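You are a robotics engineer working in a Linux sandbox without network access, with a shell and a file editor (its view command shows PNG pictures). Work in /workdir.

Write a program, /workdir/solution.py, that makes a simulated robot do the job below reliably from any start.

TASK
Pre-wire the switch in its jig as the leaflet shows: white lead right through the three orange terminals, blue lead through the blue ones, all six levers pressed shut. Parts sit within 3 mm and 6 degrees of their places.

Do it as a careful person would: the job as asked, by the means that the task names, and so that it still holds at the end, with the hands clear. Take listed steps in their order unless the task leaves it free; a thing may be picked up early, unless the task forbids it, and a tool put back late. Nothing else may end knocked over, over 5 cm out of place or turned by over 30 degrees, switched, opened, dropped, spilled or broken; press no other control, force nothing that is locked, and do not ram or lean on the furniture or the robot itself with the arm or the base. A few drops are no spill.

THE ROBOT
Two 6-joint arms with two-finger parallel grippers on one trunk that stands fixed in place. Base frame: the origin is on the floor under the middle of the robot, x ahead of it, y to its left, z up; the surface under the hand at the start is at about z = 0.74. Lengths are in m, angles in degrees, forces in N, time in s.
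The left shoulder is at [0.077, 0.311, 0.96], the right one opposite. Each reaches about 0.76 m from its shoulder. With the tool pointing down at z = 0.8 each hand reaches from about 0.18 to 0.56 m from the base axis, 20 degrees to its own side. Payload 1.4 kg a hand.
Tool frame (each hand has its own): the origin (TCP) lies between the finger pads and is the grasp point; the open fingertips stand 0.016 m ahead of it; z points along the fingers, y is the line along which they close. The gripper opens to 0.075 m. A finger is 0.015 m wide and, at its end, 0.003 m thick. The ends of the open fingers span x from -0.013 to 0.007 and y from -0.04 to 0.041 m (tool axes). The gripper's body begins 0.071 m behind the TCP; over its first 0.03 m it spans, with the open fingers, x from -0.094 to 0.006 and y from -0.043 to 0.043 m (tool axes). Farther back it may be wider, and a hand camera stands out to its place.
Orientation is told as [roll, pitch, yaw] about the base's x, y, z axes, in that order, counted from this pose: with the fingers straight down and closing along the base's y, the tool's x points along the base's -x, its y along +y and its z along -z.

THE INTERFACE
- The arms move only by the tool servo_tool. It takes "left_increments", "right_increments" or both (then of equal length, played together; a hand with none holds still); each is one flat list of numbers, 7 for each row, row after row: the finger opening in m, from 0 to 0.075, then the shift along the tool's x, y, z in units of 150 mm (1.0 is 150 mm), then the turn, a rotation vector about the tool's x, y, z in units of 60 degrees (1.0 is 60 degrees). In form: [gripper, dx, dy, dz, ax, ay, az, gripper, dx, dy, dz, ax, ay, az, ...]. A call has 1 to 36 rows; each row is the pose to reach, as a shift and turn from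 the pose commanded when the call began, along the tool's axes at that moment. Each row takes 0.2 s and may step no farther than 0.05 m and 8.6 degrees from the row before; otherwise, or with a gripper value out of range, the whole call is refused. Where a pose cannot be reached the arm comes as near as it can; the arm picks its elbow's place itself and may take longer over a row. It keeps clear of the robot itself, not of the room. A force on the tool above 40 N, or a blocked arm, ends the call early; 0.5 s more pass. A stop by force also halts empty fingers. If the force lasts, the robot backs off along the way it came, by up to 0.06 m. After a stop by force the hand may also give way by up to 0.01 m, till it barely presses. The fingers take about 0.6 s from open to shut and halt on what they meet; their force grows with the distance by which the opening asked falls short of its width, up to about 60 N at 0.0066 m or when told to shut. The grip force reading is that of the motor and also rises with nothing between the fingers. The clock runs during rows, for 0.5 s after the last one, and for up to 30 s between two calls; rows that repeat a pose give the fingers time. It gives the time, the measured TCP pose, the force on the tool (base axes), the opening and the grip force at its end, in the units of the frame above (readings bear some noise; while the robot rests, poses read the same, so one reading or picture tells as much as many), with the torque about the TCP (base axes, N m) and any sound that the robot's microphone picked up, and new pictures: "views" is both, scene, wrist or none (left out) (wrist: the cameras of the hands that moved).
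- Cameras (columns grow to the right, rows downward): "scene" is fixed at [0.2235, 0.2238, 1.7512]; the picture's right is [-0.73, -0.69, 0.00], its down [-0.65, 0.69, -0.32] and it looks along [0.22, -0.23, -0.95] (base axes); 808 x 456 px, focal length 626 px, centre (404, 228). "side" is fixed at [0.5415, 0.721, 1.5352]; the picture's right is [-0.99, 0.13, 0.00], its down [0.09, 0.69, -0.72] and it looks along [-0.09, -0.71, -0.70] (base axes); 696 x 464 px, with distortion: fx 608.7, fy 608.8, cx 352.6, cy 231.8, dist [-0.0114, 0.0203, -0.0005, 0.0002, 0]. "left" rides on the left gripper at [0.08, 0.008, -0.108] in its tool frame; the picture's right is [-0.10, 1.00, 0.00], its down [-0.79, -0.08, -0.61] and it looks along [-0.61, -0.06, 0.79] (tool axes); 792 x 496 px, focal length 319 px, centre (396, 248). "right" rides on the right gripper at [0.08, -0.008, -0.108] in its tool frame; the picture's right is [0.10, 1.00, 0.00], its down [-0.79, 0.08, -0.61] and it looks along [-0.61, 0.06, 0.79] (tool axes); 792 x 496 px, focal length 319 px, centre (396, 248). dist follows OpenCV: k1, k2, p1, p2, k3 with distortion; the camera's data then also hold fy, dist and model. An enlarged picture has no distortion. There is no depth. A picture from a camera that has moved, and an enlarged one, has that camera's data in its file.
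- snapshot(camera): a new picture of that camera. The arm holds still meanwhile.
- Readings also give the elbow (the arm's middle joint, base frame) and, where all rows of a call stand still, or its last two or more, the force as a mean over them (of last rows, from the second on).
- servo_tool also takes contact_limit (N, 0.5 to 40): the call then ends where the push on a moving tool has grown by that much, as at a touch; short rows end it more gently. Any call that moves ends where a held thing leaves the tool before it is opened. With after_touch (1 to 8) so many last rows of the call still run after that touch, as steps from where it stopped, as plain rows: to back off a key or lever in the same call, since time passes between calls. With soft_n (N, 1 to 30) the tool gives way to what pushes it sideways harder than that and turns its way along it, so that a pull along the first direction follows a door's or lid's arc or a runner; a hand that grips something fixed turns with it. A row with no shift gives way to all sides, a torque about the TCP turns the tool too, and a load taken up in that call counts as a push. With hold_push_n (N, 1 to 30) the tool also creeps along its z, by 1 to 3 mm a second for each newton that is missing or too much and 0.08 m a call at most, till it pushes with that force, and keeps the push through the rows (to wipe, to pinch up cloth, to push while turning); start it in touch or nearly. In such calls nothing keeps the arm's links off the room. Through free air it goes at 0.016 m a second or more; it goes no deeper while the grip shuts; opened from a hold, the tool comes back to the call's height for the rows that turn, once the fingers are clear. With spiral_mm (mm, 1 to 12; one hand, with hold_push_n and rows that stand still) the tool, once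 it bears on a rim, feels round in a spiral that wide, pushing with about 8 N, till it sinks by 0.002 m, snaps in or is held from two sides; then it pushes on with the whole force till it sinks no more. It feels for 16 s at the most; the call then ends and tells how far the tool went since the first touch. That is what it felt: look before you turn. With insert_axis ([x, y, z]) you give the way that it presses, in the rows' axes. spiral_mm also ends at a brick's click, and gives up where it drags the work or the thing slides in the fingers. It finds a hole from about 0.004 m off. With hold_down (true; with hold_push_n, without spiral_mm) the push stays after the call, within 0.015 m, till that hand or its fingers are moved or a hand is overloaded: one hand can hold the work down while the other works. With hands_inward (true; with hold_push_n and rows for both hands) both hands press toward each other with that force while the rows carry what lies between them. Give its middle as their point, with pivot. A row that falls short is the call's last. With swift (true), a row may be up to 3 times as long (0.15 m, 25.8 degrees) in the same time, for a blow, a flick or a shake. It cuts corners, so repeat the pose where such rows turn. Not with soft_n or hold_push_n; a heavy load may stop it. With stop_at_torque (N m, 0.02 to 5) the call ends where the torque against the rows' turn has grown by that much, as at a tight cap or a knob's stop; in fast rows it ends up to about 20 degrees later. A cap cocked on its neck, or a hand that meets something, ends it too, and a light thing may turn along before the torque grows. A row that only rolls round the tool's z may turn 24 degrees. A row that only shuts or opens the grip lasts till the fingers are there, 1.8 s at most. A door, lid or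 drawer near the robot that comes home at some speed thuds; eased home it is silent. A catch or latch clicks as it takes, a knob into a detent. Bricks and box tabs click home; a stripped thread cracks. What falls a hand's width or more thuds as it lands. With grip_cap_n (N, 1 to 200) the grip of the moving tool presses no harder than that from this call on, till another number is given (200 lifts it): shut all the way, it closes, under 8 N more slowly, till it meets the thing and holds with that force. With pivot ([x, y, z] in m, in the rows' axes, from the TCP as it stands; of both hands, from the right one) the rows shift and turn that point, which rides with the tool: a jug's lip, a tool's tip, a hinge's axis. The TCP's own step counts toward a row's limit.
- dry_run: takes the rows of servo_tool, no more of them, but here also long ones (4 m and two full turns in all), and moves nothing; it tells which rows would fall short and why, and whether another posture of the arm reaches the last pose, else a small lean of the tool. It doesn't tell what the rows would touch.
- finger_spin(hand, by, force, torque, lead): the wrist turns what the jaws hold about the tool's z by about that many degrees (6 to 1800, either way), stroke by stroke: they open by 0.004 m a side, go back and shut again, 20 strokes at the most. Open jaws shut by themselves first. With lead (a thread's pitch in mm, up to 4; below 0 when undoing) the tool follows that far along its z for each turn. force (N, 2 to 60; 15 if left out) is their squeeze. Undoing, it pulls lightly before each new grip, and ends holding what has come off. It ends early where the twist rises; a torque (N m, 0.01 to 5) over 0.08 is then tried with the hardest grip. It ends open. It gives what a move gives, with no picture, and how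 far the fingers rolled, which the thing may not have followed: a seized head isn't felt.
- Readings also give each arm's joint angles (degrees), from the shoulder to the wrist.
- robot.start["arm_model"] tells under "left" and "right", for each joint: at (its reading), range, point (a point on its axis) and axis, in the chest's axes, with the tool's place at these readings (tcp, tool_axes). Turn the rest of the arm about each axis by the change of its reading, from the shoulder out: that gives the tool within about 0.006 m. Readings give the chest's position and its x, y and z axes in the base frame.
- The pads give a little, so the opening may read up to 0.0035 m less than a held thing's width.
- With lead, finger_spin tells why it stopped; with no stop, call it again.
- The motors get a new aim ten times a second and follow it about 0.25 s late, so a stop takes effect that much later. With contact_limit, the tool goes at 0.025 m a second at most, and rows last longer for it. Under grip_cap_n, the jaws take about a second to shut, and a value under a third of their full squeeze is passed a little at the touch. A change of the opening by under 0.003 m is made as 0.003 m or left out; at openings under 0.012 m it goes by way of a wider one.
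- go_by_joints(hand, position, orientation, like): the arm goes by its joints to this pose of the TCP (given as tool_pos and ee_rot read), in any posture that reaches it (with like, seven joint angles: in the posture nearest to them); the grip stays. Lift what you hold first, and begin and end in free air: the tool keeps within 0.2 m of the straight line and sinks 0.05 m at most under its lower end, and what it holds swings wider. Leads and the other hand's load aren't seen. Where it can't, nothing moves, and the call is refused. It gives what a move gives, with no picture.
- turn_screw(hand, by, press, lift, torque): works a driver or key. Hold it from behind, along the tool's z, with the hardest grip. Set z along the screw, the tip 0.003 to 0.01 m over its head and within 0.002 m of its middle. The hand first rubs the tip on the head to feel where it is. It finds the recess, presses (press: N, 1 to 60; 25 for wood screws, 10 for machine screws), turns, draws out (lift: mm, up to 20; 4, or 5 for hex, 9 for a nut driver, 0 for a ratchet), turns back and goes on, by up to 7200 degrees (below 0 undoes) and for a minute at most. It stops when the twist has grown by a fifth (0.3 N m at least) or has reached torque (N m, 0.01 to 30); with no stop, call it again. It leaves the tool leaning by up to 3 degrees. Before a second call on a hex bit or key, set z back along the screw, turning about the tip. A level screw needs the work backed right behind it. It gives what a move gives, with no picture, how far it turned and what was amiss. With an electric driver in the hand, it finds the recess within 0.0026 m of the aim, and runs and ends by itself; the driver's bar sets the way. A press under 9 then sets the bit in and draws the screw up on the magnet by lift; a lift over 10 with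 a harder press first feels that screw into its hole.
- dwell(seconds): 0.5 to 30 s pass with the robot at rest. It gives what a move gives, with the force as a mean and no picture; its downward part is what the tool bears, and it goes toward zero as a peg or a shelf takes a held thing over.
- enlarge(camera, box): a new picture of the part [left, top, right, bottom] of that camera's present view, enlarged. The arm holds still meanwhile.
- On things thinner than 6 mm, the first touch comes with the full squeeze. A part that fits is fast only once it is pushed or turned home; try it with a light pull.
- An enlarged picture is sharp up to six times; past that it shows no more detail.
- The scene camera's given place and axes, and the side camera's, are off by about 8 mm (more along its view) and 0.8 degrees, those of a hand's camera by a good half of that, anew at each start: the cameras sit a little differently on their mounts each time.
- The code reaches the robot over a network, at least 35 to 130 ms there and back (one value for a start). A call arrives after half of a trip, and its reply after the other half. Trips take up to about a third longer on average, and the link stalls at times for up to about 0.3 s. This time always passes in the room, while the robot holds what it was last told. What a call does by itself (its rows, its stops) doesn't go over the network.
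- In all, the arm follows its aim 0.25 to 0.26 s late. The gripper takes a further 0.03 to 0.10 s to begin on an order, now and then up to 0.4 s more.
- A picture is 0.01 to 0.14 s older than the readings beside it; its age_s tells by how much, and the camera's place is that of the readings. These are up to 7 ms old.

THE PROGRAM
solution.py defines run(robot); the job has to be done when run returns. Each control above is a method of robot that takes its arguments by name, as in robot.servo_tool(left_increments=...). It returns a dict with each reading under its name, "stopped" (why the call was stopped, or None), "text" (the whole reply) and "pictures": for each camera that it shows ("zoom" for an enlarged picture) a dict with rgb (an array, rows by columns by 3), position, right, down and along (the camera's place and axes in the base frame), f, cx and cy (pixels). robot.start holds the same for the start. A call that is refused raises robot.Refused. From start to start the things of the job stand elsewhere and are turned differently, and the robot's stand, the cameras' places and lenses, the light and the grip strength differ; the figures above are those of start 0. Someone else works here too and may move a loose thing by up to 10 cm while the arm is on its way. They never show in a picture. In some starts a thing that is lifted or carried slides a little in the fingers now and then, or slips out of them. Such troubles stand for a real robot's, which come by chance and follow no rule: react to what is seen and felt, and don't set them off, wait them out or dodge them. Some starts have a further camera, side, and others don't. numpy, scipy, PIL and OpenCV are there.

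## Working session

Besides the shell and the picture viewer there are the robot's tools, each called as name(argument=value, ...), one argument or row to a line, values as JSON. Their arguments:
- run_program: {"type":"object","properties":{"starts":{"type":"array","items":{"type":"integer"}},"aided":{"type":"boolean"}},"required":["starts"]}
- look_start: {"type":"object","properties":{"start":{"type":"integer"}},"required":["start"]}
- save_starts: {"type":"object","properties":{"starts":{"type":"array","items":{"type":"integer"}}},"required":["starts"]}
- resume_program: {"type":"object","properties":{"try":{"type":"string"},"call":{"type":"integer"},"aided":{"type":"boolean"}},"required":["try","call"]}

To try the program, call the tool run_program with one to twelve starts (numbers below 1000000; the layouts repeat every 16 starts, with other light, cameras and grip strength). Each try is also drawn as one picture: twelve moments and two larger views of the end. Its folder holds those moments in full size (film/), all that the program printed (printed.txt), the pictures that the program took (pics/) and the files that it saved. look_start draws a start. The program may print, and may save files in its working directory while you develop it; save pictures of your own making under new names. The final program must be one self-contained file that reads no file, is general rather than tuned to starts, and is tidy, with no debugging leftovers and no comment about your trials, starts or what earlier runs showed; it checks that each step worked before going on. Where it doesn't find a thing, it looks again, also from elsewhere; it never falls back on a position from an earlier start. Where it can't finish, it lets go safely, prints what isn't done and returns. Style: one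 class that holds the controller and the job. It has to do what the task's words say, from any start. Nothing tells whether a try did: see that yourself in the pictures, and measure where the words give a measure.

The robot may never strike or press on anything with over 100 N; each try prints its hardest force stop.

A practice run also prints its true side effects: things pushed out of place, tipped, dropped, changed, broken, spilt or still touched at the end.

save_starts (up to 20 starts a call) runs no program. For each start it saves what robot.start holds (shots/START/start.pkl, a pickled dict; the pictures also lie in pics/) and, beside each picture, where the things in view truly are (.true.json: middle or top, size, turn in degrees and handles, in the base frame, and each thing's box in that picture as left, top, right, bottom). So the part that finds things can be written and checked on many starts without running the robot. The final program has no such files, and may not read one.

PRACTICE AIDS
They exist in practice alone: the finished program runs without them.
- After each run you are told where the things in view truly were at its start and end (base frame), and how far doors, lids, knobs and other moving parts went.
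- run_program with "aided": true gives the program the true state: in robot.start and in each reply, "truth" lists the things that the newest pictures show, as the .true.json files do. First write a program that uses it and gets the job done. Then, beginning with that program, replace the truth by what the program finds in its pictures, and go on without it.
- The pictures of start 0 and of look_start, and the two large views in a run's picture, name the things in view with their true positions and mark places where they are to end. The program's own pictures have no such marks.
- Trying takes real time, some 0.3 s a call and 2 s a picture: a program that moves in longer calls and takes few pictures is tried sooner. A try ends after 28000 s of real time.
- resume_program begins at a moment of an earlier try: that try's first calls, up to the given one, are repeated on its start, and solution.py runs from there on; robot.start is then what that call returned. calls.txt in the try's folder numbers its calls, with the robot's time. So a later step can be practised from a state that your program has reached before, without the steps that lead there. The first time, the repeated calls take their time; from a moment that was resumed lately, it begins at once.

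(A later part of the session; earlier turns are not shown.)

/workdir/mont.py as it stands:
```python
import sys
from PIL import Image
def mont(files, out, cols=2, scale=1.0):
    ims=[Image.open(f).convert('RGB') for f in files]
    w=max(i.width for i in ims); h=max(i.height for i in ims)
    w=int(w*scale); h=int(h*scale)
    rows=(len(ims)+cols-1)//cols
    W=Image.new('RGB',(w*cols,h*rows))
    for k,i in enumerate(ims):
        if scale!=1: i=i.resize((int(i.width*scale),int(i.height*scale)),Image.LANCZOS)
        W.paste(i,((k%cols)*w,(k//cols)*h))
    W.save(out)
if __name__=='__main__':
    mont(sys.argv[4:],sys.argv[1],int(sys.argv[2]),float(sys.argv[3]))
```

```bash
cd /workdir && cat src/d_job.py
```

```text
    # ------------------------------------------------------------ finding the things

    def identify(self, view, name, near, reach, height=None):
        """Finds name, turned any way, within reach of the point near: level at this height, or lying anyhow."""
        view.T, shape, others = self.where(view.camera), self.shape(name), self.others(name)
        rise, tilt = (20, 10) if height is None else (.7, .7 if name in SIDES else .2)
        doubt = sigmas(30, 30, rise, 0 if name in SIDES else tilt, tilt, 10)
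        level = pose((*near[:2], BENCH_Z + (SEAT if height is None else height)))
        starts = search(view, shape, level, reach, np.arange(0, 360, 4) * DEG, CELLS[name], 2 + 2 * (height is None))
        spread = np.diag(doubt ** 2 + sigmas(0, 0, 8, 2, 2, 0) ** 2)
        fits = [(fit(view, shape, T, others, spread, T), T) for T in starts + [T @ yawed(np.pi) for T in starts]]
        least = 0.5 if name in LOOSE else 0.7
        fits = [(found, T) for found, T in fits if found.share > least and marked(view, shape, found.T, others) > 0.3]
        if fits:
            found, T = max(fits, key=lambda pair: pair[0].share * pair[0].count)
            self.enter(name, None, T, doubt)
            if self.measure(view, name, [found.T], least):
                self.known.add(name)
        return name in self.known

    def in_terminals(self, name):
        """Whether the lead is seen to stick so deep in its terminals that they hold it level."""
        view = self.look('scene', 'jig', margin=0.06)
        for depth in (48, 32):
            self.enter(name, 'switch', self.fed(self.home(name), depth), sigmas(3, .5, .5, 0, 1.5, 1.5))
            if self.measure(view, name, least=0.5) and self.inside(name, BORNE):
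                return self.confirm(name) and self.inside(name, BORNE)
        return False

    def find(self, name, near):
        """Looks for name round the point near, then all over the bench: with the scene camera, then from the hands."""
        self.known.discard(name)
        self.map_clutter()
        if name in SIDES and self.in_terminals(name):
            return self.known.add(name)
        grid = sorted(product((0.36, 0.52), np.arange(-0.36, 0.37, 0.18)), key=lambda spot: norm(spot - near[:2]))
        for camera in ('scene', *HANDS):
            for spot in [np.r_[spot, BENCH_Z] for spot in (near[:2], *grid)]:
                if camera in HANDS and not self.face(camera, spot, self.bearing(camera, spot), 60, 0.3):
                    continue
                view = self.picture(camera, [spot], 0.17)
                if self.identify(view, name, spot, 0.11, None if name in LOOSE else 0) and self.confirm(name):
                    return
                self.known.discard(name)
            if camera in HANDS:
                self.park(camera)
        raise Mishap(f'the {name} is nowhere to be seen')

    def confirm(self, name):
        """Looks at name aslant from the hands, which also tells how high and how level it lies."""
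        middle, sightings = self.where(name)[:3, 3], 0
        for elevation, hand in product((40, 60), HANDS if middle[1] > 0 else HANDS[::-1]):
            bearing = self.bearing(hand, middle)
            if name in SIDES:
                bearing += np.clip((heading(self.where(name)) / DEG - bearing) % 180 - 90, -50, 50)
            if sightings < 2 and self.face(hand, middle, bearing, elevation, 0.24):
                sightings += self.measure(self.sight(hand, name, 0.04), name, least=0.5)
                self.park(hand)
        return sightings > 0

    def map_clutter(self):
        """Notes how far each spot of the bench is from things that are no part of this job."""
        view, cell = self.picture('scene'), 4 * MM
        grid, odds = overhead(view, np.array([0.54, 0.04, BENCH_Z]), (65, 115), cell)
        ours = np.isfinite(cast(self.others(None), view.T[:3, 3], grid.reshape(-1, 3))[0]).reshape(grid.shape[:2])
        taken = (odds[..., BENCH] + odds[..., DARK] < 0.25) & ~binary_dilation(ours, iterations=4)
        taken = binary_opening(taken, np.ones((2, 2)))
        taken |= binary_closing(taken, iterations=3)
        unseen = odds.max(-1) < 0.2
        self.clutter = Record(origin=grid[0, 0, :2], cell=cell, low=distance_transform_edt(~(taken | unseen)) * cell,
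                              tall=(distance_transform_edt(~taken) - distance_transform_edt(taken)) * cell)

    def survey(self):
        """Finds the things where they should lie at first, and learns how the cameras and arms really stand."""
        for hand in HANDS:
            self.fingers(hand, WIDE)
            self.measure(self.look(hand, hand, margin=0.012), hand)
        view = self.picture('scene')
        for name in (*FIXTURES, 'switch'):
            for T in search(view, self.shape(name), pose(MIDDLE), (0.2, 0.42), np.arange(0, 360, 10) * DEG):
                if name not in self.known:
                    close_up = self.picture('scene', carry(T, self.shape(name).points), 0.06)
                    self.identify(close_up, name, T[:3, 3], 0.06, 0)
        for name in FIXTURES:
            if name not in self.known:
                self.find(name, MIDDLE)
        view = self.look('scene', 'rack', margin=0.03)
        for name in SIDES:
            self.identify(view, name, self.where('rack')[:3, 3], 0.035, NOTCH)
        for hand in HANDS:
            jig = self.where('jig')[:3, 3]
            if self.face(hand, jig, self.bearing(hand, jig), 55, 0.28):
                self.spot(self.look(hand, 'jig', margin=0.05), 'jig', 0.05)
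                self.park(hand)
        self.surveyed = True

    def take_stock(self):
        """Empties and parks the hands and makes sure of where each thing is."""
        self.clear_hands()
        if not self.surveyed:
            self.survey()
        for name in LOOSE:
            view = self.look('scene', name, margin=0.03) if name in self.known else None
            if view is None or not self.measure(view, name, least=0.5):
                self.find(name, self.where(name if name in self.frames else 'rack' if name in SIDES else 'jig')[:3, 3])
            elif name == 'switch':
                self.read_levers(view)
            if name in SIDES and self.frames[name].parent != 'switch' and self.inside(name, ENTERED):
                self.attach(name, 'switch', np.zeros(6))
        self.map_clutter()

    # ------------------------------------------------------------ picking and placing

    def grasps(self, name, final):
        """(cost, the tool's pose in the thing's frame) for each way to hold it; final ones serve for the job itself."""
        if name == 'switch':
            return [(abs(lean) / 20 + (yaw % 180) / 300 + (not 0 <= lean <= 30), fingertips((0, 0, 13), yaw, lean))
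                    for yaw in (0, 90, 180, 270) for lean in (0, 15, 30, 45, -15)]
        ways = product((33, 43), [180], [0]) if final else product((33, 45, 18, 3, -20), (0, 180), (0, 20))
        return [(abs(hold - 33) / 20 + lean / 10 + abs(roll) / 8,
                 pose(turn=(roll * DEG, 0, 0)) @ fingertips((hold, 0, -5), yaw, lean))
                for hold, yaw, lean in ways for roll in (0, -15, 15)]

    def effort(self, hand, name, T):
        """How awkward it is to open or shut the fingers on name with the hand at T; infinite if it cannot be done."""
        arm, cost = self.arms[hand], self.strain(hand, T)
        above = None if cost == np.inf else posture(arm, raised(T, 0.05))
        if above is None:
            return np.inf
        cost += 2 * max(0, 1 - np.abs(above - arm.limits.T).min() / (6 * DEG))
        shapes = [hand_model(round(opening / MM)) for opening in np.linspace(*JAWS[name], 3)]
        return cost + CRAMPED * any(collides(shape, backed(T, 0.005), self.things(name)) for shape in shapes)

    def destination(self, hand, name, grasp, goals, limit=np.inf):
        """The cost and the easiest of the (cost, pose) goals for name held so, if one is under the limit."""
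        best = (limit, None)
        for extra, goal in goals:
            if extra < best[0]:
                best = min(best, (extra + self.effort(hand, name, goal @ grasp), goal), key=lambda option: option[0])
        return best

    def plan(self, name, start, goals, final):
        """The easiest hand and grasp to take name from start to one of the goals."""
        best = Record(cost=np.inf, goals=goals, final=final)
        for (cost, grasp), hand in product(sorted(self.grasps(name, final), key=lambda option: option[0]), HANDS):
            cost += 2 * sum(apart(grasp, missed)[0] < 0.005 for missed in self.missed[name])
            cost += self.effort(hand, name, start @ grasp) if cost < best.cost else 0
            if cost < best.cost:
                extra, goal = self.destination(hand, name, grasp, goals, best.cost - cost)
                if goal is not None:
                    best.cost, best.hand, best.grasp = cost + extra, hand, grasp
        return best

    def laybys(self, name, goals):
        """(cost, pose) of places on the bare bench in front of the jig from which name can be brought to a goal."""
        taken = np.vstack([carry(T, shape.points) for shape, T in self.things(name)])
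        spots = np.array([(x, y, BENCH_Z + REST[name]) for x in (0.36, 0.32) for y in np.arange(-0.2, 0.21, 0.04)])
        room = np.minimum(norm(spots[:, None, :2] - taken[:, :2], axis=2).min(1), self.clutter_at(spots)[0])
        chosen = spots[np.argsort(np.abs(spots[:, 1]) - spots[:, 0] - 10 * np.minimum(room, 0.075))[:2]]
        poses = [pose(spot) @ yawed(yaw * DEG) for spot in chosen for yaw in range(0, 360, 45)]
        return sorted([(DETOUR + self.plan(name, T, goals, True).cost, T) for T in poses], key=lambda option: option[0])

    def route(self, name):
        """A plan straight to the thing's place or, where that is too awkward, to a spot from which it is easy."""
        start, goals = self.where(name), self.places(name)
        plan = self.plan(name, start, goals, True)
        if plan.cost > (CRAMPED if self.frames[name].parent == 'switch' else DETOUR):
            plan = min(plan, self.plan(name, start, self.laybys(name, goals), False), key=lambda option: option.cost)
        if plan.cost == np.inf:
            raise Mishap(f'the {name} is out of reach')
        return plan

    def choose(self, name, hand, goals, limit=np.inf):
        """The easiest of the goals for name as it now lies in the hand."""
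        goal = self.destination(hand, name, inv(self.frames[name].T), goals, limit)[1]
        if goal is None:
            raise Mishap(f'the {name} lies badly in the fingers')
        return goal

    def lost(self, name, words):
        """A mishap after which name has to be looked for afresh."""
        self.known.discard(name)
        return Mishap(f'the {name} {words}')

    def pick(self, name, hand, grasp):
        """Shuts the fingers on name, after two looks at it on the way down."""
        self.park(OTHER[hand])
        self.fingers(hand, JAWS[name][1])
        hovers = [backed(self.where(name) @ grasp, distance) for distance in (0.09, 0.07, 0.055, 0.04)]
        hovers = [T for T in hovers if posture(self.arms[hand], T) is not None]
        self.travel(hand, hovers[0] if hovers else raised(self.where(name) @ grasp, 0.05))
        free = self.frames[name].parent != 'switch'
        self.loosen(name, sigmas(4, 4 * free, 0, 0, 0, 4 * free))
        if not self.spot(self.sight(hand, name, 0.03), name, 0.02):
            raise self.lost(name, 'is not where it was')
        self.move(hand, backed(self.where(name) @ grasp, 0.04))
        if not self.measure(self.sight(hand, name, 0.015), name, least=0.5):
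            raise self.lost(name, 'is not where it was')
        self.move(hand, self.where(name) @ grasp, 0.006)
        if name in SIDES and self.where(name)[2, 3] < self.where('jig')[2, 3] + 0.008:
            self.push(hand, [self.joints(hand)] * 2, [ON_BENCH] * 2)
        if apart(self.where(hand), self.where(name) @ grasp)[0] > 0.009 or self.grip(hand) < JAWS[name][0]:
            self.missed[name].append(grasp)
            raise self.lost(name, 'did not come between the fingers')
        self.attach(name, hand, sigmas(1.5, 1.5, 1, 2, 2, 2))
        if name in SIDES:
            self.square_lead(name, hand)

    def square_lead(self, name, hand):
        """The pads have pushed the lead into the plane between them."""
        T = self.frames[name].T
        along = T[:3, 0] * [1, 0, 1] / norm(T[[0, 2], 0])
        across = np.array([0, np.sign(T[1, 1]), 0])
        squared = framed([along, across, np.cross(along, across)], T[:3, 3] * [1, 0, 1])
        self.enter(name, hand, squared, sigmas(2, .5, 2, 0, 2, .7))

    def withdraw(self, name, hand):
        """Draws a held lead clear of the terminals if its tip may be in one."""
        tip = carry(self.seen_from('switch', name), BARE_END)
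        if (np.abs(tip / MM - (0, 0, HOME[2])) < (35, 21, 10)).all():
            self.move(hand, pose(self.where('switch')[:3, 0] * (0.045 - tip[0])) @ self.where(hand), 0.005, False)

    def lift(self, name, hand):
        if name in SIDES:
            self.withdraw(name, hand)
        self.move(hand, raised(self.where(hand), 0.04))
        if self.arms[hand].opening < JAWS[name][0]:
            raise Mishap(f'the {name} has slipped out')
        if name == 'switch':
            self.measure(self.look(hand, name), name)

    def put(self, name, hand, goals):
        """Sets name down at the easiest of the goals and lets go."""
        goal = inv(self.where('jig')) @ self.choose(name, hand, goals)

        def over(height):
            return raised(self.where('jig') @ goal, height) @ inv(self.frames[name].T)

        self.travel(hand, over(0.04))
        if name == 'switch':
            for height in (0.04, 0.018):
                self.move(hand, over(height), 0.005)
                view = self.look(hand, name, 'jig')
                self.measure(view, 'jig')
                self.loosen(name, sigmas(1, 1, 1, 2, 2, 2))
                self.measure(view, name)
            self.settle(hand, over(0.04), over(0.018), 'jig', (1.3, 1.3, 4))
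        self.move(hand, over(-0.003), 0.005, False)
        self.attach(name, 'jig', sigmas(1, 1, 1, 1, 1, 1))
        if name in SIDES:
            self.enter(name, 'jig', goal, sigmas(5, 5, .7, 0, .7, 5))
        self.fingers(hand, JAWS[name][1])
        self.move(hand, backed(self.where(hand), 0.07))
        view = self.look(hand, name, 'jig')
        self.measure(view, 'jig')
        if not self.measure(view, name, least=0.5):
            raise Mishap(f'the {name} is not where it was put')

    def release(self, name, hand):
        """Lets go of a lead that is far enough in the terminals to stay there."""
        self.attach(name, 'switch', sigmas(1, .5, .5, 0, 1, 1))
        self.move(hand, self.where(hand), free=False)
        self.fingers(hand, 0.014)
        self.move(hand, backed(self.where(hand), 0.04))

    def clear_hands(self):
        """Puts down what a hand still holds, and parks both."""
        for hand in sorted(HANDS, key=lambda hand: (self.load(hand) is not None, -self.where(hand)[2, 3])):
            name = self.load(hand)
            if name and self.fingers(hand, 0) < JAWS[name][0]:
                self.attach(name, None, np.zeros(6))
                self.known.discard(name)
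            elif name in SIDES and self.inside(name, BORNE):
                self.release(name, hand)
            elif name:
                if name in SIDES:
                    self.withdraw(name, hand)
                self.put(name, hand, self.laybys(name, self.places(name)))
            if self.arms[hand].grip == 0:
                self.fingers(hand, np.clip(self.arms[hand].opening + 0.005, 0.015, WIDE))
            self.park(hand)

    # ------------------------------------------------------------ the switch and the leads

    def home(self, name, roll=0):
        """The lead's place in the switch's frame."""
        return pose(np.array(HOME) * [1, SIDES[name], 1] * MM, (roll * DEG, 0, 0))

    def fed(self, home, depth, beside=0, above=0):
        """A lead's pose in the switch's frame on its way to home."""
        return pose(np.array([STROKE - depth, beside, above]) * MM) @ home

    def places(self, name):
        """(cost, pose) of the ways in which name may end."""
        if name == 'switch':
            return [(0, self.where('jig') @ pose((0, 0, SEAT)))]
        return [(roll / 15, self.where('switch') @ self.home(name, roll)) for roll in (0, 10, 20, 30)]

    def seated(self):
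        miss = twist(pose((0, 0, -SEAT)) @ self.seen_from('jig', 'switch'))
        return (np.abs(miss) < sigmas(5, 5, 3, 4, 4, 9)).all()

    def tip(self, name):
        """Where the lead's tip is (mm): how deep in the terminals, and how far beside and above their axis."""
        x, y, z = (carry(inv(self.home(name)) @ self.seen_from('switch', name), BARE_END) - BARE_END) / MM
        return np.array([STROKE - x, y, z])

    def inside(self, name, depth):
        return depth < self.tip(name)[0] < STROKE + 8 and norm(self.tip(name)[1:]) < 4

    def clamped(self, name):
        return not all(self.levers[SIDES[name], x] for x in BLOCKS)

    def threaded(self, name):
        return self.frames[name].parent == 'switch' and self.inside(name, THROUGH - GIVE * self.clamped(name))

    def seat_switch(self):
        plan = self.route('switch')
        self.pick('switch', plan.hand, plan.grasp)
        self.lift('switch', plan.hand)
        self.put('switch', plan.hand, self.places('switch') if plan.final else plan.goals)

    def feeding(self, name, home, depth, beside=0, above=0):
        """The hand's pose with the tip of its lead this deep in the terminals and this far off their axis (mm)."""
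        return self.where('switch') @ self.fed(home, depth, beside, above) @ inv(self.frames[name].T)

    def watch(self, name, hand, home, viewpoints=(None, *VIEWPOINTS)):
        """Measures the hand against the jig with its own camera, and the lead from the side with the other's."""
        self.measure(self.look(hand, 'jig'), 'jig')
        mouth, bearing = carry(self.where('switch'), home[:3, 3]), heading(self.where('switch')) / DEG
        sweep = self.line(hand, [self.feeding(name, home, depth) for depth in (-30, STROKE + 20)], 0.03)
        for point in viewpoints:
            if point is None or self.face(OTHER[hand], mouth, bearing + point[0], point[1], 0.3, sweep):
                view = self.look(OTHER[hand], 'jig', name, margin=0.01)
                if all([self.measure(view, thing) for thing in ('jig', 'switch', name)]):
                    return True
        return False

    def line_up(self, name, hand, home, aim):
        """Brings the lead's tip before the first mouth."""
        for attempt in range(6):
            self.stroke(hand, self.feeding(name, home, -26, *aim), self.feeding(name, home, -2.5, *aim))
            if self.watch(name, hand, home) and norm(self.tip(name)[1:] - aim) < 0.9 + 0.2 * attempt:
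                return
        raise Mishap(f'the {name} lead does not come in line')

    def feed(self, name, hand, home, aim):
        """Pushes the lead on, terminal by terminal. Where it catches, draws it back a little and returns False."""
        for depth in (12, 30, 46, 62):
            if depth > self.tip(name)[0] + 4:
                self.move(hand, self.feeding(name, home, depth, *aim), 0.005, False)
                self.loosen(name, sigmas(1, .5, .5, 0, 1, 1))
                self.loosen('switch', sigmas(1, .3, .3, .3, .3, .3))
                self.watch(name, hand, home, [None] if depth > 30 else [None, *VIEWPOINTS])
                if not self.inside(name, min(depth - 5, THROUGH + 1)):
                    self.move(hand, self.feeding(name, home, self.tip(name)[0] - 11, *aim), 0.005, False)
                    return False
        return True

    def thread(self, name):
        if self.clamped(name):
            raise Mishap(f'a shut lever bars the way of the {name} lead')
        plan = self.route(name)
        hand, begun = plan.hand, plan.final and self.frames[name].parent == 'switch'
        self.pick(name, hand, plan.grasp)
        if not begun:
            self.lift(name, hand)
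        if not plan.final:
            return self.put(name, hand, plan.goals)
        home = inv(self.where('switch')) @ self.choose(name, hand, self.places(name))
        if not begun:
            self.travel(hand, self.feeding(name, home, -30, above=22))
        if not (self.watch(name, hand, home, VIEWPOINTS) or begun):
            raise Mishap(f'the {name} lead cannot be seen in the hand')
        home = inv(self.where('switch')) @ self.choose(name, hand, self.places(name), CRAMPED)
        for aim in AIMS:
            if not self.inside(name, ENTERED):
                self.line_up(name, hand, home, aim)
            if self.feed(name, hand, home, aim):
                self.release(name, hand)
                view = self.look(OTHER[hand], 'jig', name, margin=0.005)
                for thing in ('jig', 'switch', name):
                    self.measure(view, thing)
                return
        raise Mishap(f'the {name} lead keeps catching')

    # ------------------------------------------------------------ the levers

    def pinch(self, lever, lean, turned=0, away=0):
        """The tool's pose that holds the lever by its edges, turned so many degrees toward shut, or so many mm away."""
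        point = on_lever(*lever, LEVER_OPEN - turned, (0, 14.7, 0)) + away * np.array([0, -.5, .87])
        return self.where('switch') @ fingertips(point, 90, lean - lever[0] * turned) @ pose(TIP - PINCH)

    def plan_levers(self, side):
        """The hand, its first lean and its turn (degrees) that best take this side's levers past their dead centre."""
        options = []
        for hand, least, turn in product(HANDS, range(4, 32, 2), (40, 38, 36)):
            lean = least + turn * (side > 0)
            poses = [self.pinch((side, x), lean, turned) for x in BLOCKS[::2] for turned in (0, turn)]
            cost = (40 - turn) / 3 + (max(least + turn - 50, 0) / 8) ** 2
            options.append((cost + max(self.strain(hand, T) for T in poses), hand, lean, turn))
        if min(options)[0] == np.inf:
            raise Mishap('the levers are out of reach')
        return min(options)[1:]

    def read_levers(self, view):
        """Notes of each lever whether the view shows it open or shut, where it tells."""
        eye, T, others = view.T[:3, 3], self.where('switch'), self.others('switch')
        for lever in LEVERS:
            blade, paint = box((-3, 0, 3), np.arange(6, 17), [0]), ORANGE if lever[0] > 0 else BLUE
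            points = carry(T, np.vstack([on_lever(*lever, angle, blade) for angle in (0, LEVER_OPEN)]) * MM)
            shapes = [switch_model(tuple({**self.levers, lever: angle}.values())) for angle in (0, LEVER_OPEN)]
            if_shut, if_open = (cast([(shape, T), *others], eye, points)[1] == paint for shape in shapes)
            rgb = sample(view, project(view, points)[None])[0]
            hues, shown = np.diff(np.log(rgb + 4)), paint_odds(view, rgb)[:, paint] > 0.5
            if (if_shut & if_open).any():
                shown |= norm(hues - np.median(hues[if_shut & if_open], 0), axis=1) < 0.25
            votes = (shown == if_shut)[if_shut != if_open]
            if len(votes) > 5 and not 0.5 < votes.mean() < 0.75:
                self.levers[lever] = 0 if votes.mean() > 0.5 else LEVER_OPEN

    def review(self, hand):
        """Looks at the switch in its jig, at its levers and at the leads in it."""
        view = self.look(hand, 'jig', margin=0.02)
        self.measure(view, 'jig')
        self.loosen('switch', sigmas(1, 1, .2, .2, .2, 1))
        if not self.measure(view, 'switch', least=0.5):
            raise Mishap('the switch is not where it was')
        self.read_levers(view)
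        for name in SIDES:
            if self.frames[name].parent == 'switch':
                self.loosen(name, sigmas(1, 0, 0, 0, 0, 0))
                if not self.measure(view, name):
                    raise Mishap(f'the {name} lead is not where it was')

    def take_lever(self, hand, lever, lean):
        """Pinches the lever by its edges, and tells whether it is held."""
        def line_up():
            self.settle(hand, self.pinch(lever, lean, away=35), self.pinch(lever, lean, away=13), 'switch', (1, 2, 2))

        line_up()
        view = self.look(hand, 'jig')
        self.measure(view, 'jig')
        self.measure(view, 'switch')
        line_up()
        self.move(hand, self.pinch(lever, lean), 0.004, False)
        return apart(self.where(hand), self.pinch(lever, lean))[0] < 0.004 and 0.008 < self.grip(hand) < 0.012

    def press(self, hand, lever, lean, turn):
        """Turns the pinched lever, bearing down on it, past its dead centre, from where it snaps shut."""
        error = inv(self.pinch(lever, lean)) @ self.where(hand)
        arc = self.line(hand, [self.pinch(lever, lean, turned) @ error for turned in np.linspace(0, turn, 25)])
        easing = np.interp(np.linspace(0, turn, len(arc)), (22, 34, 40), (1, .45, .3))
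        shares = [.25, .5, .75, 1, 1, *easing, .25, .15, .04, .04]
        force = self.where('switch')[:3, :3] @ (HOLD_DOWN * [1, lever[0], 1])
        self.push(hand, arc[:1] * 5 + arc + arc[-1:] * 4, np.outer(shares, force))
        self.levers[lever] = 0

    def shut_levers(self, name):
        side = SIDES[name]
        hand, lean, turn = self.plan_levers(side)
        self.park(OTHER[hand])
        self.fingers(hand, ASTRIDE)
        vantage = self.pinch((side, 0), lean - turn * (side > 0) + 6, away=50)
        self.travel(hand, vantage)
        self.review(hand)
        for _ in range(5):
            remaining = [(side, x) for x in BLOCKS if self.levers[side, x]]
            if not (remaining and self.seated() and self.threaded(name)):
                return
            held = self.take_lever(hand, remaining[-1], lean)
            if held:
                self.press(hand, remaining[-1], lean, turn)
            self.fingers(hand, ASTRIDE)
            self.move(hand, self.pinch(remaining[-1], lean, turn * held, 35), free=False)
            self.move(hand, vantage)
            self.review(hand)

    # ------------------------------------------------------------ the whole job

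    def undone(self):
        """(words, action) for each step of the leaflet that is not done, in their order."""
        steps = []
        if not (self.known >= {'jig', 'switch'} and self.seated()):
            steps.append(('seat the switch in the jig', self.seat_switch))
        for name, side in SIDES.items():
            if not (self.known >= {'switch', name} and self.threaded(name)):
                steps.append((f'thread the {name} lead', partial(self.thread, name)))
            if any(self.levers[side, x] for x in BLOCKS):
                steps.append((f'shut the levers on the {name} lead', partial(self.shut_levers, name)))
        return steps

    def attempt(self, action):
        try:
            action()
        except (Mishap, self.robot.Refused) as mishap:
            print('Mishap:', mishap)
            return False
        return True

    def work(self):
        """Goes through the leaflet; after each step or mishap it takes stock and goes on from what it finds."""
        for _ in range(ROUNDS):
            if not any(self.attempt(self.take_stock) for _ in range(4)):
                break
            if not self.undone():
                return
            self.attempt(self.undone()[0][1])
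        if not self.attempt(self.clear_hands):
            for hand in HANDS:
                self.attempt(partial(self.fingers, hand, WIDE))
                self.attempt(partial(self.park, hand))
        for words, _ in self.undone():
            print('Not done:', words)


def run(robot):
    Wiring(robot).work()
```

```bash
cd /workdir && cat src/c_control.py
```

```text
# ---------------------------------------------------------------- the robot and its job

def sigmas(*values):
    """Standard deviations of a pose from three in mm and three in degrees."""
    return np.array(values, float) * np.repeat([MM, DEG], 3)


def read_pose(reading, hand):
    roll, pitch, yaw = np.array(reading[hand + '_ee_rot']) * DEG
    return pose(reading[hand + '_tool_pos']) @ yawed(yaw) @ pitched(pitch) @ pose(turn=(roll, 0, 0)) @ DOWN


def camera_pose(picture):
    return framed([picture['right'], picture['down'], picture['along']], picture['position'])


def fingertips(point, yaw=0, lean=0):
    """The tool's pose with its tips at point (mm); it leans toward its camera's side."""
    return pose(np.array(point) * MM) @ yawed(yaw * DEG) @ pitched(-lean * DEG) @ DOWN @ pose(-TIP)


def backed(T, distance):
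    return T @ pose((0, 0, -distance))


class Mishap(Exception):
    """A step did not go as it should."""


class Wiring:
    def __init__(self, robot):
        self.robot, self.reading = robot, robot.start
        self.frames, self.covariance, self.known = {}, np.zeros((0, 0)), set()
        self.arms = {hand: self.make_arm(hand) for hand in HANDS}
        self.anchored, self.lenses = set(), {}
        self.shapes = {'jig': jig_model(), 'rack': rack_model(), 'white': lead_model(PALE), 'blue': lead_model(BLUE)}
        self.levers = dict.fromkeys(LEVERS, LEVER_OPEN)
        self.clutter, self.surveyed = None, False
        self.missed = {name: [] for name in LOOSE}
        for camera in (*HANDS, 'scene'):
            picture = robot.start['pictures'][camera]
            T, parent, doubt = camera_pose(picture), None, sigmas(8, 8, 12, .8, .8, .8)
            if camera in HANDS:
                T, parent, doubt = inv(read_pose(robot.start, camera)) @ T, camera, sigmas(4, 4, 4, .35, .35, .35)
            self.enter(camera + ' camera', parent, T, doubt)
            self.lenses[camera] = Record(f=picture['f'], centre=np.array([picture['cx'], picture['cy']]),
                                         size=np.array(picture['rgb'].shape[1::-1]), bench=bench_colour(picture['rgb']))

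    def make_arm(self, hand):
        start = self.robot.start
        self.enter(hand + ' stand', None, np.eye(4), sigmas(14, 10, 6, .45, .65, .3))
        self.enter(hand, hand + ' stand', None, OFFSETS)
        chain, chest = start['arm_model'][hand], framed(start['chest axes'], start['chest position'])
        axes = np.array(chain['axis'])[JOINTS] @ chest[:3, :3].T
        ranges = np.array(chain['range'])[JOINTS] * DEG
        arm = Record(points=carry(chest, chain['point'])[JOINTS], axes=axes / norm(axes, axis=1, keepdims=True),
                     zero=np.array(chain['at'])[JOINTS] * DEG, tool=chest @ framed(chain['tool_axes'], chain['tcp']),
                     limits=ranges + MARGINS, stops=ranges + [2 * DEG, -2 * DEG], offset=np.zeros(6),
                     stand=self.frames[hand + ' stand'], command=read_pose(start, hand), grip=WIDE,
                     lag=np.c_[np.zeros(6), PLAY], lag_doubt=np.tile(np.eye(2) * (0.3 * DEG) ** 2, (6, 1, 1)))
        arm.q, arm.opening = inverse(arm, arm.command, arm.zero), start[hand + '_gripper_width']
        return arm

    # ------------------------------------------------------------ what is where

    def enter(self, name, parent, T, doubt):
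        """Starts afresh on the pose of name, given in its parent's frame."""
        if name not in self.frames:
            self.frames[name] = Record(slot=slice(len(self.covariance), len(self.covariance) + 6))
            self.covariance = np.pad(self.covariance, (0, 6))
        frame = self.frames[name]
        frame.parent, frame.T = parent, T
        self.covariance[frame.slot] = self.covariance[:, frame.slot] = 0
        self.loosen(name, doubt)

    def loosen(self, name, doubt):
        slot = self.frames[name].slot
        self.covariance[slot, slot] += np.diag(doubt ** 2)

    def attach(self, name, parent, doubt):
        """From now on name rides with parent."""
        frame, T = self.frames[name], self.where(name)
        change = np.eye(len(self.covariance))
        change[frame.slot] = adjoint(inv(T)) @ (self.sway(name) - self.sway(parent))
        self.covariance = change @ self.covariance @ change.T
        frame.parent, frame.T = parent, inv(self.where(parent)) @ T
        self.loosen(name, doubt)

    def displace(self, name, step):
        """Name turns out to lie this step from where it was thought to be."""
        frame, change = self.frames[name], np.eye(len(self.covariance))
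        change[frame.slot, frame.slot] = adjoint(inv(step))
        frame.T, self.covariance = frame.T @ step, change @ self.covariance @ change.T
        self.loosen(name, sigmas(2, 0, 0, 0, 1, 1))

    def where(self, name):
        if name is None:
            return np.eye(4)
        if name in HANDS:
            return forward(self.arms[name], self.joints(name))[0]
        return self.where(self.frames[name].parent) @ self.frames[name].T

    def joints(self, hand):
        return self.arms[hand].q + self.arms[hand].offset

    def sway(self, name):
        """How the errors that the filter keeps move name, as twists in the base frame."""
        if name is None:
            return np.zeros((6, len(self.covariance)))
        frame = self.frames[name]
        J = self.sway(frame.parent)
        if name in HANDS:
            J[:, frame.slot] = jacobian(*forward(self.arms[name], self.joints(name))[1:], np.zeros(3))
        else:
            J[:, frame.slot] = adjoint(self.where(name))
        return J

    def shape(self, name):
        if name in HANDS:
            return hand_model(round(self.arms[name].opening / MM, 1))
        return switch_model(tuple(self.levers.values())) if name == 'switch' else self.shapes[name]

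    def things(self, but=None):
        return [(self.shape(n), self.where(n)) for n in THINGS if n in self.known and n != but]

    def others(self, name):
        return self.things(name) + [(self.shape(hand), self.where(hand)) for hand in HANDS if hand != name]

    def load(self, hand):
        return next((name for name in LOOSE if name in self.known and self.frames[name].parent == hand), None)

    def slack(self, name):
        """The covariance of what may have happened to name unnoticed: a slide between the pads, or a shift."""
        frame = self.frames[name]
        if frame.parent in HANDS:
            spread = adjoint(inv(frame.T)) * sigmas(4, .2, 4, .3, 8, .3)
            return spread @ spread.T
        if frame.parent == 'switch':
            return np.diag(sigmas(5, .3, .3, 0, .5, .5) ** 2)
        if name in LOOSE:
            return np.diag(sigmas(4, 4, 3, 6 * (name == 'switch'), 6, 6) ** 2)
        return np.diag(sigmas(3, 3, 3, 1, 1, 1) ** 2)

    # ------------------------------------------------------------ looking

    def picture(self, camera, about=None, margin=0.015):
        """A new view: the whole, or enlarged round the points about."""
        lens = self.lenses[camera]
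        if about is None:
            picture = self.robot.snapshot(camera=camera)['pictures'][camera]
        else:
            plain = Record(T=self.where(camera + ' camera'), f=lens.f, centre=lens.centre)
            pixels = project(plain, about)
            room = np.ptp(pixels, axis=0) + 2 * margin * lens.f / norm(np.mean(about, 0) - plain.T[:3, 3])
            half = lens.size * np.clip((room / lens.size).max(), 1 / 5, 1) / 2
            middle = np.clip((pixels.min(0) + pixels.max(0)) / 2, half, lens.size - half)
            corners = np.r_[middle - half, middle + half].round().astype(int).tolist()
            picture = self.robot.enlarge(camera=camera, box=corners)['pictures']['zoom']
        lens.bench = bench_colour(picture['rgb'], lens.bench)
        return Record(camera=camera + ' camera', T=self.where(camera + ' camera'), bench=lens.bench, f=picture['f'],
                      centre=np.array([picture['cx'], picture['cy']]) - .5,
                      rgb=cv2.GaussianBlur(picture['rgb'].astype(np.float32), (0, 0), .8))

    def look(self, camera, *names, margin=0.015):
        return self.picture(camera, np.vstack([carry(self.where(n), self.shape(n).points[::5]) for n in names]), margin)

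    def doubt(self, camera, name):
        """How the filter's errors show in a camera's fit of name, and the covariance of that fit's error."""
        H = adjoint(inv(self.where(name))) @ (self.sway(name) - self.sway(camera))
        lone_lead = name in SIDES and self.frames[name].parent != 'switch'
        sight = np.r_[self.seen_from(name, camera)[:3, 3], 0, 0, 0] * (0.04 if lone_lead else 0.006)
        return H, H @ self.covariance @ H.T + np.diag(FIT_NOISE ** 2) + np.outer(sight, sight)

    def best_fit(self, view, name, starts):
        """Fits name where it is expected and, if that goes poorly, where it may have got to."""
        view.T, T, shape, others = self.where(view.camera), self.where(name), self.shape(name), self.others(name)
        spread = self.doubt(view.camera, name)[1]
        found = max((fit(view, shape, T, others, spread, start) for start in starts), key=lambda f: f.share)
        if found.share < 0.7 and found.outlined:
            spread = spread + self.slack(name)
            wider = fit(view, shape, T, others, spread, guess(view, shape, T, others, spread))
            return wider if wider.share > max(found.share + 0.15, 0.5) else found
        return found

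    def update(self, view, name, starts, least):
        """Fits name in the view and, if at least that share of its outline is there, updates the filter."""
        found = self.best_fit(view, name, starts)
        if found.share < least or found.count < 20:
            return False
        miss, slot = twist(inv(self.where(name)) @ found.T), self.frames[name].slot
        if name in LOOSE and miss @ solve(self.doubt(view.camera, name)[1], miss) > 12:
            self.covariance[slot, slot] += self.slack(name)
        seen, total = inv(view.T) @ found.T, np.zeros(len(self.covariance))
        for _ in range(3):
            H, spread = self.doubt(view.camera, name)
            gain = self.covariance @ H.T @ inv(spread)
            errors = gain @ (twist(self.seen_from(name, view.camera) @ seen) + H @ total) - total
            total += errors
            for key, frame in self.frames.items():
                if key in HANDS:
                    self.arms[key].offset += errors[frame.slot]
                else:
                    frame.T = frame.T @ pose(*errors[frame.slot].reshape(2, 3))
        self.covariance -= gain @ (spread - inv(inv(spread) + found.info)) @ gain.T
        view.T = self.where(view.camera)
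        return True

    def measure(self, view, name, starts=(None,), least=0.35):
        """Tells whether the view shows name, and learns from it. A lead's colours tell where along it its ends are."""
        if not self.update(view, name, starts, least):
            return False
        free = self.frames[name].parent not in ('switch', *HANDS)
        step = lengthwise(view, self.shape(name), self.where(name), self.others(name), free) if name in SIDES else None
        if step is None:
            return True
        self.displace(name, step)
        return self.update(view, name, (None,), least)

    def spot(self, view, name, reach=0.04, turn=12):
        """Like measure, for a level thing that may be as far as reach and turn (degrees) from where it is expected."""
        view.T = self.where(view.camera)
        turns = np.arange(-turn, turn + 1, 4) * DEG
        starts = search(view, self.shape(name), self.where(name), reach, turns, CELLS[name], 2)
        return self.measure(view, name, starts, 0.5)

    def sight(self, hand, name, margin):
        """A view of name. Where it shows the jig or the rack too, they tell how the hand really stands."""
        view = self.look(hand, name, margin=margin)
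        for fixture in FIXTURES:
            if fixture in self.known and fixture != name:
                self.measure(view, fixture, least=0.5)
        return view

    def seen_from(self, frame, name):
        return inv(self.where(frame)) @ self.where(name)

    # ------------------------------------------------------------ moving

    def note(self, reply):
        """Takes in the readings of a reply."""
        for hand, arm in self.arms.items():
            coarse = np.array(reply[hand + '_joint angles'])[JOINTS] * DEG
            q = inverse(arm, arm.stand.T @ read_pose(reply, hand), coarse)
            q = coarse if q is None else q
            way = np.abs(q - arm.q).sum()
            if way > 0.1 * DEG:
                self.loosen(hand, np.full(6, DRIFT * np.sqrt(way + 0.3)))
            arm.q, arm.opening = q, reply[hand + '_gripper_width'] or SHUT
        self.reading = reply

    def send(self, hand, poses, **options):
        """Plays the poses as the rows of one call. If it falls short, returns why; rows then count from where it is."""
        arm = self.arms[hand]
        rows = np.round([np.r_[arm.grip, twist(inv(arm.command) @ T) / ROW_UNITS] for T in poses], 9)
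        reply = self.robot.servo_tool(**{hand + '_increments': rows.ravel().tolist()}, **options)
        self.note(reply)
        trouble = reply['stopped'] or (f'the {hand} hand fell short' if 'out of reach' in reply['text'] else None)
        arm.command = read_pose(reply, hand) if trouble else poses[-1]
        if trouble:
            self.anchored.clear()
        return trouble

    def command(self, hand, aims):
        """Sends the poses of these motor angles as rows."""
        arm, rows = self.arms[hand], []
        last = arm.command
        for aim in np.clip(aims, *arm.stops.T):
            step = twist(inv(arm.stand.T @ last) @ forward(arm, aim)[0])
            parts = int(max(norm(step[:3]) / 0.045, norm(step[3:]) / (8 * DEG))) + 1
            rows += [last @ pose(step[:3] * k / parts, step[3:] * k / parts) for k in range(1, parts + 1)]
            last = rows[-1]
        while rows:
            turns = [apart(arm.command, T)[1] for T in rows[:36]]
            count = next((k for k, turn in enumerate(turns) if turn > 150 * DEG), len(turns))
            trouble, rows = self.send(hand, rows[:count]), rows[count:]
            if trouble:
                raise Mishap(trouble)

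    def anchor(self, hand):
        """Sends the hand to where it stands, so that the pose from which rows count is known exactly."""
        arm, reading = self.arms[hand], self.reading
        self.anchored.add(hand)
        self.note(self.robot.go_by_joints(hand=hand, position=reading[hand + '_tool_pos'],
                                          orientation=reading[hand + '_ee_rot'], like=reading[hand + '_joint angles']))
        arm.command = read_pose(reading, hand)

    def follow(self, hand, path, free=True):
        """Leads the joints along the path, each motor ahead of its joint by what friction holds it back."""
        arm = self.arms[hand]
        began, path = self.joints(hand), np.array(path)
        ways = np.clip(np.diff(path, axis=0, prepend=[began]) / (0.05 * DEG), -1, 1)
        aims = path - arm.offset + arm.lag[:, 0]
        ahead = aims + ways * arm.lag[:, 1]
        self.command(hand, [*ahead, ahead[-1], ahead[-1], aims[-1]])
        slid = (np.vstack([began, path])[-8:] - path[-1]) * -ways[-1]
        for k in np.nonzero(free & (slid.max(0) > 0.7 * RUN_UP))[0]:
            H, doubt = np.array([1, ways[-1, k]]), arm.lag_doubt[k] + np.eye(2) * (0.1 * DEG) ** 2
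            gain = doubt @ H / (H @ doubt @ H + (0.12 * DEG) ** 2)
            arm.lag[k] = np.clip(arm.lag[k] + gain * (path[-1, k] - self.joints(hand)[k]), (-2 * DEG, 0), 2.5 * DEG)
            arm.lag_doubt[k] = doubt - np.outer(gain, H @ doubt)

    def line(self, hand, goals, pace=0.012, q=None):
        """Joint angles along straight lines from q (or from here) through the goals, pace apart."""
        arm, q, path = self.arms[hand], self.joints(hand) if q is None else q, []
        T = forward(arm, q)[0]
        for goal in goals:
            step = twist(inv(T) @ goal)
            parts = int(max(norm(step[:3]), norm(step[3:]) * 0.2) / pace) + 1
            for k in range(1, parts + 1):
                nearer = inverse(arm, T @ pose(step[:3] * k / parts, step[3:] * k / parts), q)
                q = q if nearer is None or nearer[2] < STRAIGHT else nearer
                path.append(q)
            T = goal
        return path

    def move(self, hand, goal, pace=0.012, free=True):
        self.follow(hand, self.line(hand, [goal], pace), free)

    def stroke(self, hand, start, goal):
        """Goes to start and runs from there to goal. Joints with little to do get a run-up of their own."""
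        back = self.line(hand, [start])
        end = self.line(hand, [goal], q=back[-1])[-1]
        way = end - back[-1]
        extra = np.sign(way) * np.minimum(np.abs(way) - RUN_UP, 0)
        back = back + np.outer(np.linspace(0, 1, len(back) + 1)[1:], extra)
        self.follow(hand, back, False)
        self.follow(hand, np.linspace(back[-1], end, 7)[1:])

    def settle(self, hand, start, goal, frame, within):
        """Repeats a stroke through free air until the fingertips are within so many mm along the frame's axes."""
        for attempt in range(5):
            miss = (carry(self.where(hand), TIP) - carry(goal, TIP)) @ self.where(frame)[:3, :3]
            if norm(miss / MM / within) < 1 + 0.1 * attempt:
                return
            self.stroke(hand, start, goal)

    def push(self, hand, path, forces):
        """Leads the joints along the path with the motors so far beyond it that the fingertips bear on with forces."""
        arm, aims, last = self.arms[hand], [], path[0]
        for q, force in zip(path, forces):
            T, points, axes = forward(arm, q)
            give = force @ jacobian(points, axes, carry(T, TIP))[:3] / STIFFNESS
            ways = np.clip((q - last) / (0.05 * DEG) + np.clip(give / (0.5 * DEG), -1, 1), -1, 1)
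            aims.append(q - arm.offset + arm.lag[:, 0] + ways * arm.lag[:, 1] + give)
            last = q
        self.command(hand, aims)

    def path_over(self, hand, goal, height):
        """Joint angles that lead to goal by way of this height."""
        arm, here = self.arms[hand], self.where(hand)
        rise = height - here[2, 3]
        path = self.line(hand, [raised(here, rise)], 0.02) if rise > 0 else [self.joints(hand)]
        end = posture(arm, goal)
        if end is None:
            raise Mishap(f'the {hand} hand cannot reach where it has to go')
        above = posture(arm, raised(goal, height - goal[2, 3])) if goal[2, 3] < height else None
        for q in (end,) if above is None else (above, end):
            distance, angle = apart(forward(arm, path[-1])[0], forward(arm, q)[0])
            path += list(np.linspace(path[-1], q, int(max(distance / 0.025, angle / (6 * DEG))) + 2)[1:])
        return path

    def travel(self, hand, goal):
        """Goes to goal over everything on the bench; a load is kept low where the way is free."""
        name, path = self.load(hand), self.path_over(hand, goal, LOW_Z)
        if name is None or not all(self.passes(name, forward(self.arms[hand], q)[0]) for q in path):
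            path = self.path_over(hand, goal, SAFE_Z)
        self.follow(hand, path, False)

    def fingers(self, hand, opening, cap=200):
        arm = self.arms[hand]
        arm.grip = opening
        self.send(hand, [arm.command] * (2 + int(abs(opening - arm.opening) / 0.02)), grip_cap_n=cap)
        return arm.opening

    def grip(self, hand):
        """Shuts the fingers, slowly up to the touch so that nothing is jolted, and returns their opening."""
        self.fingers(hand, 0, 2)
        return self.fingers(hand, 0)

    def park(self, hand):
        rest = fingertips((240, 450, 930) if hand == 'left' else (265, -300, 930))
        if apart(self.where(hand), rest)[0] > 0.04:
            self.travel(hand, rest)
        if hand not in self.anchored:
            self.anchor(hand)

    # ------------------------------------------------------------ planning

    def clutter_at(self, points):
        """The distances from these points to any clutter and to the foot of clutter that may be tall."""
        if self.clutter is None:
            return np.ones((2, len(points)))
        cells = ((points[:, :2] - self.clutter.origin) / self.clutter.cell).round().astype(int)
        index = tuple(np.clip(cells[:, ::-1], 0, np.array(self.clutter.low.shape) - 1).T)
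        return self.clutter.low[index], self.clutter.tall[index]

    def clearance(self, T):
        """The least gap between a hand at T and the bench, the clutter on it or the wall beyond the rack."""
        centres = carry(T, HAND_BALLS[:, :3])
        height, (low, tall) = centres[:, 2] - BENCH_Z, self.clutter_at(centres)
        gaps = [height + 0.01, np.hypot(low, np.maximum(height - CLUTTER_HEIGHT, 0)),
                tall * np.cos(LEAFLET_LEAN) + height * np.sin(LEAFLET_LEAN)]
        if 'rack' in self.known:
            gaps.append(centres[:, 1] - min(self.where('rack')[1, 3] - 0.22, -0.41))
        return (gaps - HAND_BALLS[:, 3]).min()

    def passes(self, name, T):
        """Whether a hand at T and the thing in it keep clear of all else."""
        shape, P = self.shape(name), raised(T @ self.frames[name].T, -0.008)
        return (self.clearance(T) > 0.01 and self.clutter_at(carry(P, shape.points))[0].min() > 0.015
                and not collides(shape, P, self.things(name)))

    def strain(self, hand, T):
        """How awkward this pose is for the hand: infinite out of reach, large near obstacles or stretched."""
        q = posture(self.arms[hand], T)
        if q is None:
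            return np.inf
        return (max(0, 0.025 - self.clearance(T)) / 0.01) ** 2 + (max(0, 60 * DEG - q[2]) / (20 * DEG)) ** 2

    def hidden(self, hand, q, eye):
        """The share of its lead's front that the hand hides from eye at the joint angles q."""
        T = forward(self.arms[hand], q)[0]
        front = carry(T @ self.frames[self.load(hand)].T, np.linspace(BARE_END, -BARE_END / 4, 20))
        return np.mean(cast([(self.shape(hand), T)], eye, front)[0] < 1)

    def face(self, hand, target, bearing, elevation, distance, sweep=()):
        """Points the hand's camera at target from as near this bearing and elevation (degrees) as it can.

        It keeps away from the other arm. If that will feed a lead along the sweep, it keeps the lead in sight.
        """
        options, other, eye = [], OTHER[hand], self.frames[hand + ' camera'].T[:3, 3]
        for turn, rise, more in product((0, 15, -15, 30, -30, 50, -50), (0, 10, -10, 20), np.arange(5) * 0.04):
            slant = yawed((bearing + turn) * DEG) @ pitched((elevation + rise) * DEG - np.arcsin(SIGHT[2])) @ DOWN
            T = pose(target) @ slant @ pose(-eye - SIGHT * (distance + more))
            options.append((abs(turn) / 20 + abs(rise) / 10 + more / 0.08, T))
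        best, avoid = (np.inf, None), [arm_balls(self.arms[other], q) for q in (self.joints(other), *sweep)]
        for cost, T in sorted(options, key=lambda option: option[0]):
            q = posture(self.arms[hand], T) if cost < best[0] and T[2, 3] > BENCH_Z + 0.085 else None
            if q is not None and min(gap_between(arm_balls(self.arms[hand], q), balls) for balls in avoid) > 0.055:
                cost += 6 * max((self.hidden(other, q, carry(T, eye)) for q in sweep), default=0)
                best = min(best, (cost + self.strain(hand, T), T), key=lambda option: option[0])
        if best[0] < 10:
            self.travel(hand, best[1])
        return best[0] < 10

    def bearing(self, hand, target):
        """The direction (degrees) from the hand's shoulder to target."""
        return np.arctan2(*(target - self.arms[hand].points[0])[1::-1]) / DEG
```

```bash
cd /workdir && P=runs/063_start520/pics; python3 mont.py /tmp/m520.png 3 0.6 $P/186_zoom.png $P/196_zoom.png $P/202_scene.png $P/215_zoom.png $P/225_zoom.png $P/232_scene.png; ls runs/063_start521/pics | head -70 | tr '\n' ' '; head -90 runs/063_start521/calls.txt | tr '\n' ';'
```

```text
000_left.json 000_left.png 000_right.json 000_right.png 000_scene.json 000_scene.png 000_side.json 000_side.png 006_zoom.json 006_zoom.png 008_zoom.json 008_zoom.png 009_scene.json 009_scene.png 010_zoom.json 010_zoom.png 011_zoom.json 011_zoom.png 012_zoom.json 012_zoom.png 013_zoom.json 013_zoom.png 014_zoom.json 014_zoom.png 017_zoom.json 017_zoom.png 021_zoom.json 021_zoom.png 023_zoom.json 023_zoom.png 024_zoom.json 024_zoom.png 026_zoom.json 026_zoom.png 027_scene.json 027_scene.png 031_zoom.json 031_zoom.png 033_zoom.json 033_zoom.png 040_zoom.json 040_zoom.png 045_zoom.json 045_zoom.png 047_zoom.json 047_zoom.png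 052_zoom.json 052_zoom.png 055_zoom.json 055_zoom.png 056_zoom.json 056_zoom.png 057_zoom.json 057_zoom.png 058_scene.json 058_scene.png 062_zoom.json 062_zoom.png 064_zoom.json 064_zoom.png 071_zoom.json 071_zoom.png 075_zoom.json 075_zoom.png 077_zoom.json 077_zoom.png 085_zoom.json 085_zoom.png 088_zoom.json 088_zoom.png 1 3.5 s servo_tool;2 4.3 s go_by_joints;3 5.2 s go_by_joints;4 6.2 s servo_tool;5 6.3 s enlarge;6 7.5 s servo_tool;7 7.6 s enlarge;8 7.8 s snapshot;9 8.4 s enlarge;10 9.7 s enlarge;11 10.3 s enlarge;12 11.2 s enlarge;13 11.9 s enlarge;14 18.2 s servo_tool;15 18.3 s enlarge;16 23.1 s servo_tool;17 27.9 s servo_tool;18 28.1 s enlarge;19 32.6 s servo_tool;20 32.7 s enlarge;21 33.0 s enlarge;22 33.2 s enlarge;23 33.4 s snapshot;24 34.6 s servo_tool;25 38.9 s servo_tool;26 39.0 s enlarge;27 41.4 s servo_tool;28 41.5 s enlarge;29 44.2 s servo_tool;30 48.1 s servo_tool;31 49.5 s servo_tool;32 51.6 s servo_tool;33 51.7 s enlarge;34 53.2 s servo_tool;35 60.4 s servo_tool;36 61.9 s servo_tool;37 62.0 s enlarge;38 64.2 s servo_tool;39 64.3 s enlarge;40 66.4 s servo_tool;41 67.8 s servo_tool;42 70.3 s servo_tool;43 70.4 s enlarge;44 76.8 s servo_tool;45 76.9 s enlarge;46 77.1 s enlarge;47 77.3 s enlarge;48 77.5 s snapshot;49 78.6 s servo_tool;50 83.7 s servo_tool;51 83.8 s enlarge;52 86.2 s servo_tool;53 86.3 s enlarge;54 89.1 s servo_tool;55 92.9 s servo_tool;56 94.4 s servo_tool;57 96.4 s servo_tool;58 96.5 s enlarge;59 102.7 s servo_tool;60 104.2 s servo_tool;61 104.3 s enlarge;62 106.6 s servo_tool;63 106.8 s enlarge;64 108.5 s servo_tool;65 111.0 s servo_tool;66 113.2 s servo_tool;67 114.6 s servo_tool;68 117.1 s servo_tool;69 117.2 s enlarge;70 122.3 s servo_tool;71 122.5 s enlarge;72 122.7 s enlarge;73 122.8 s enlarge;74 123.0 s snapshot;75 125.0 s servo_tool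;76 129.7 s servo_tool;77 129.8 s enlarge;78 132.5 s servo_tool;79 132.6 s enlarge;80 135.5 s servo_tool;81 137.6 s servo_tool;82 138.7 s servo_tool;83 140.7 s servo_tool;84 143.2 s servo_tool;85 143.3 s enlarge;86 147.4 s servo_tool;87 147.6 s enlarge;88 149.6 s servo_tool;89 152.1 s servo_tool;90 152.2 s enlarge;
```

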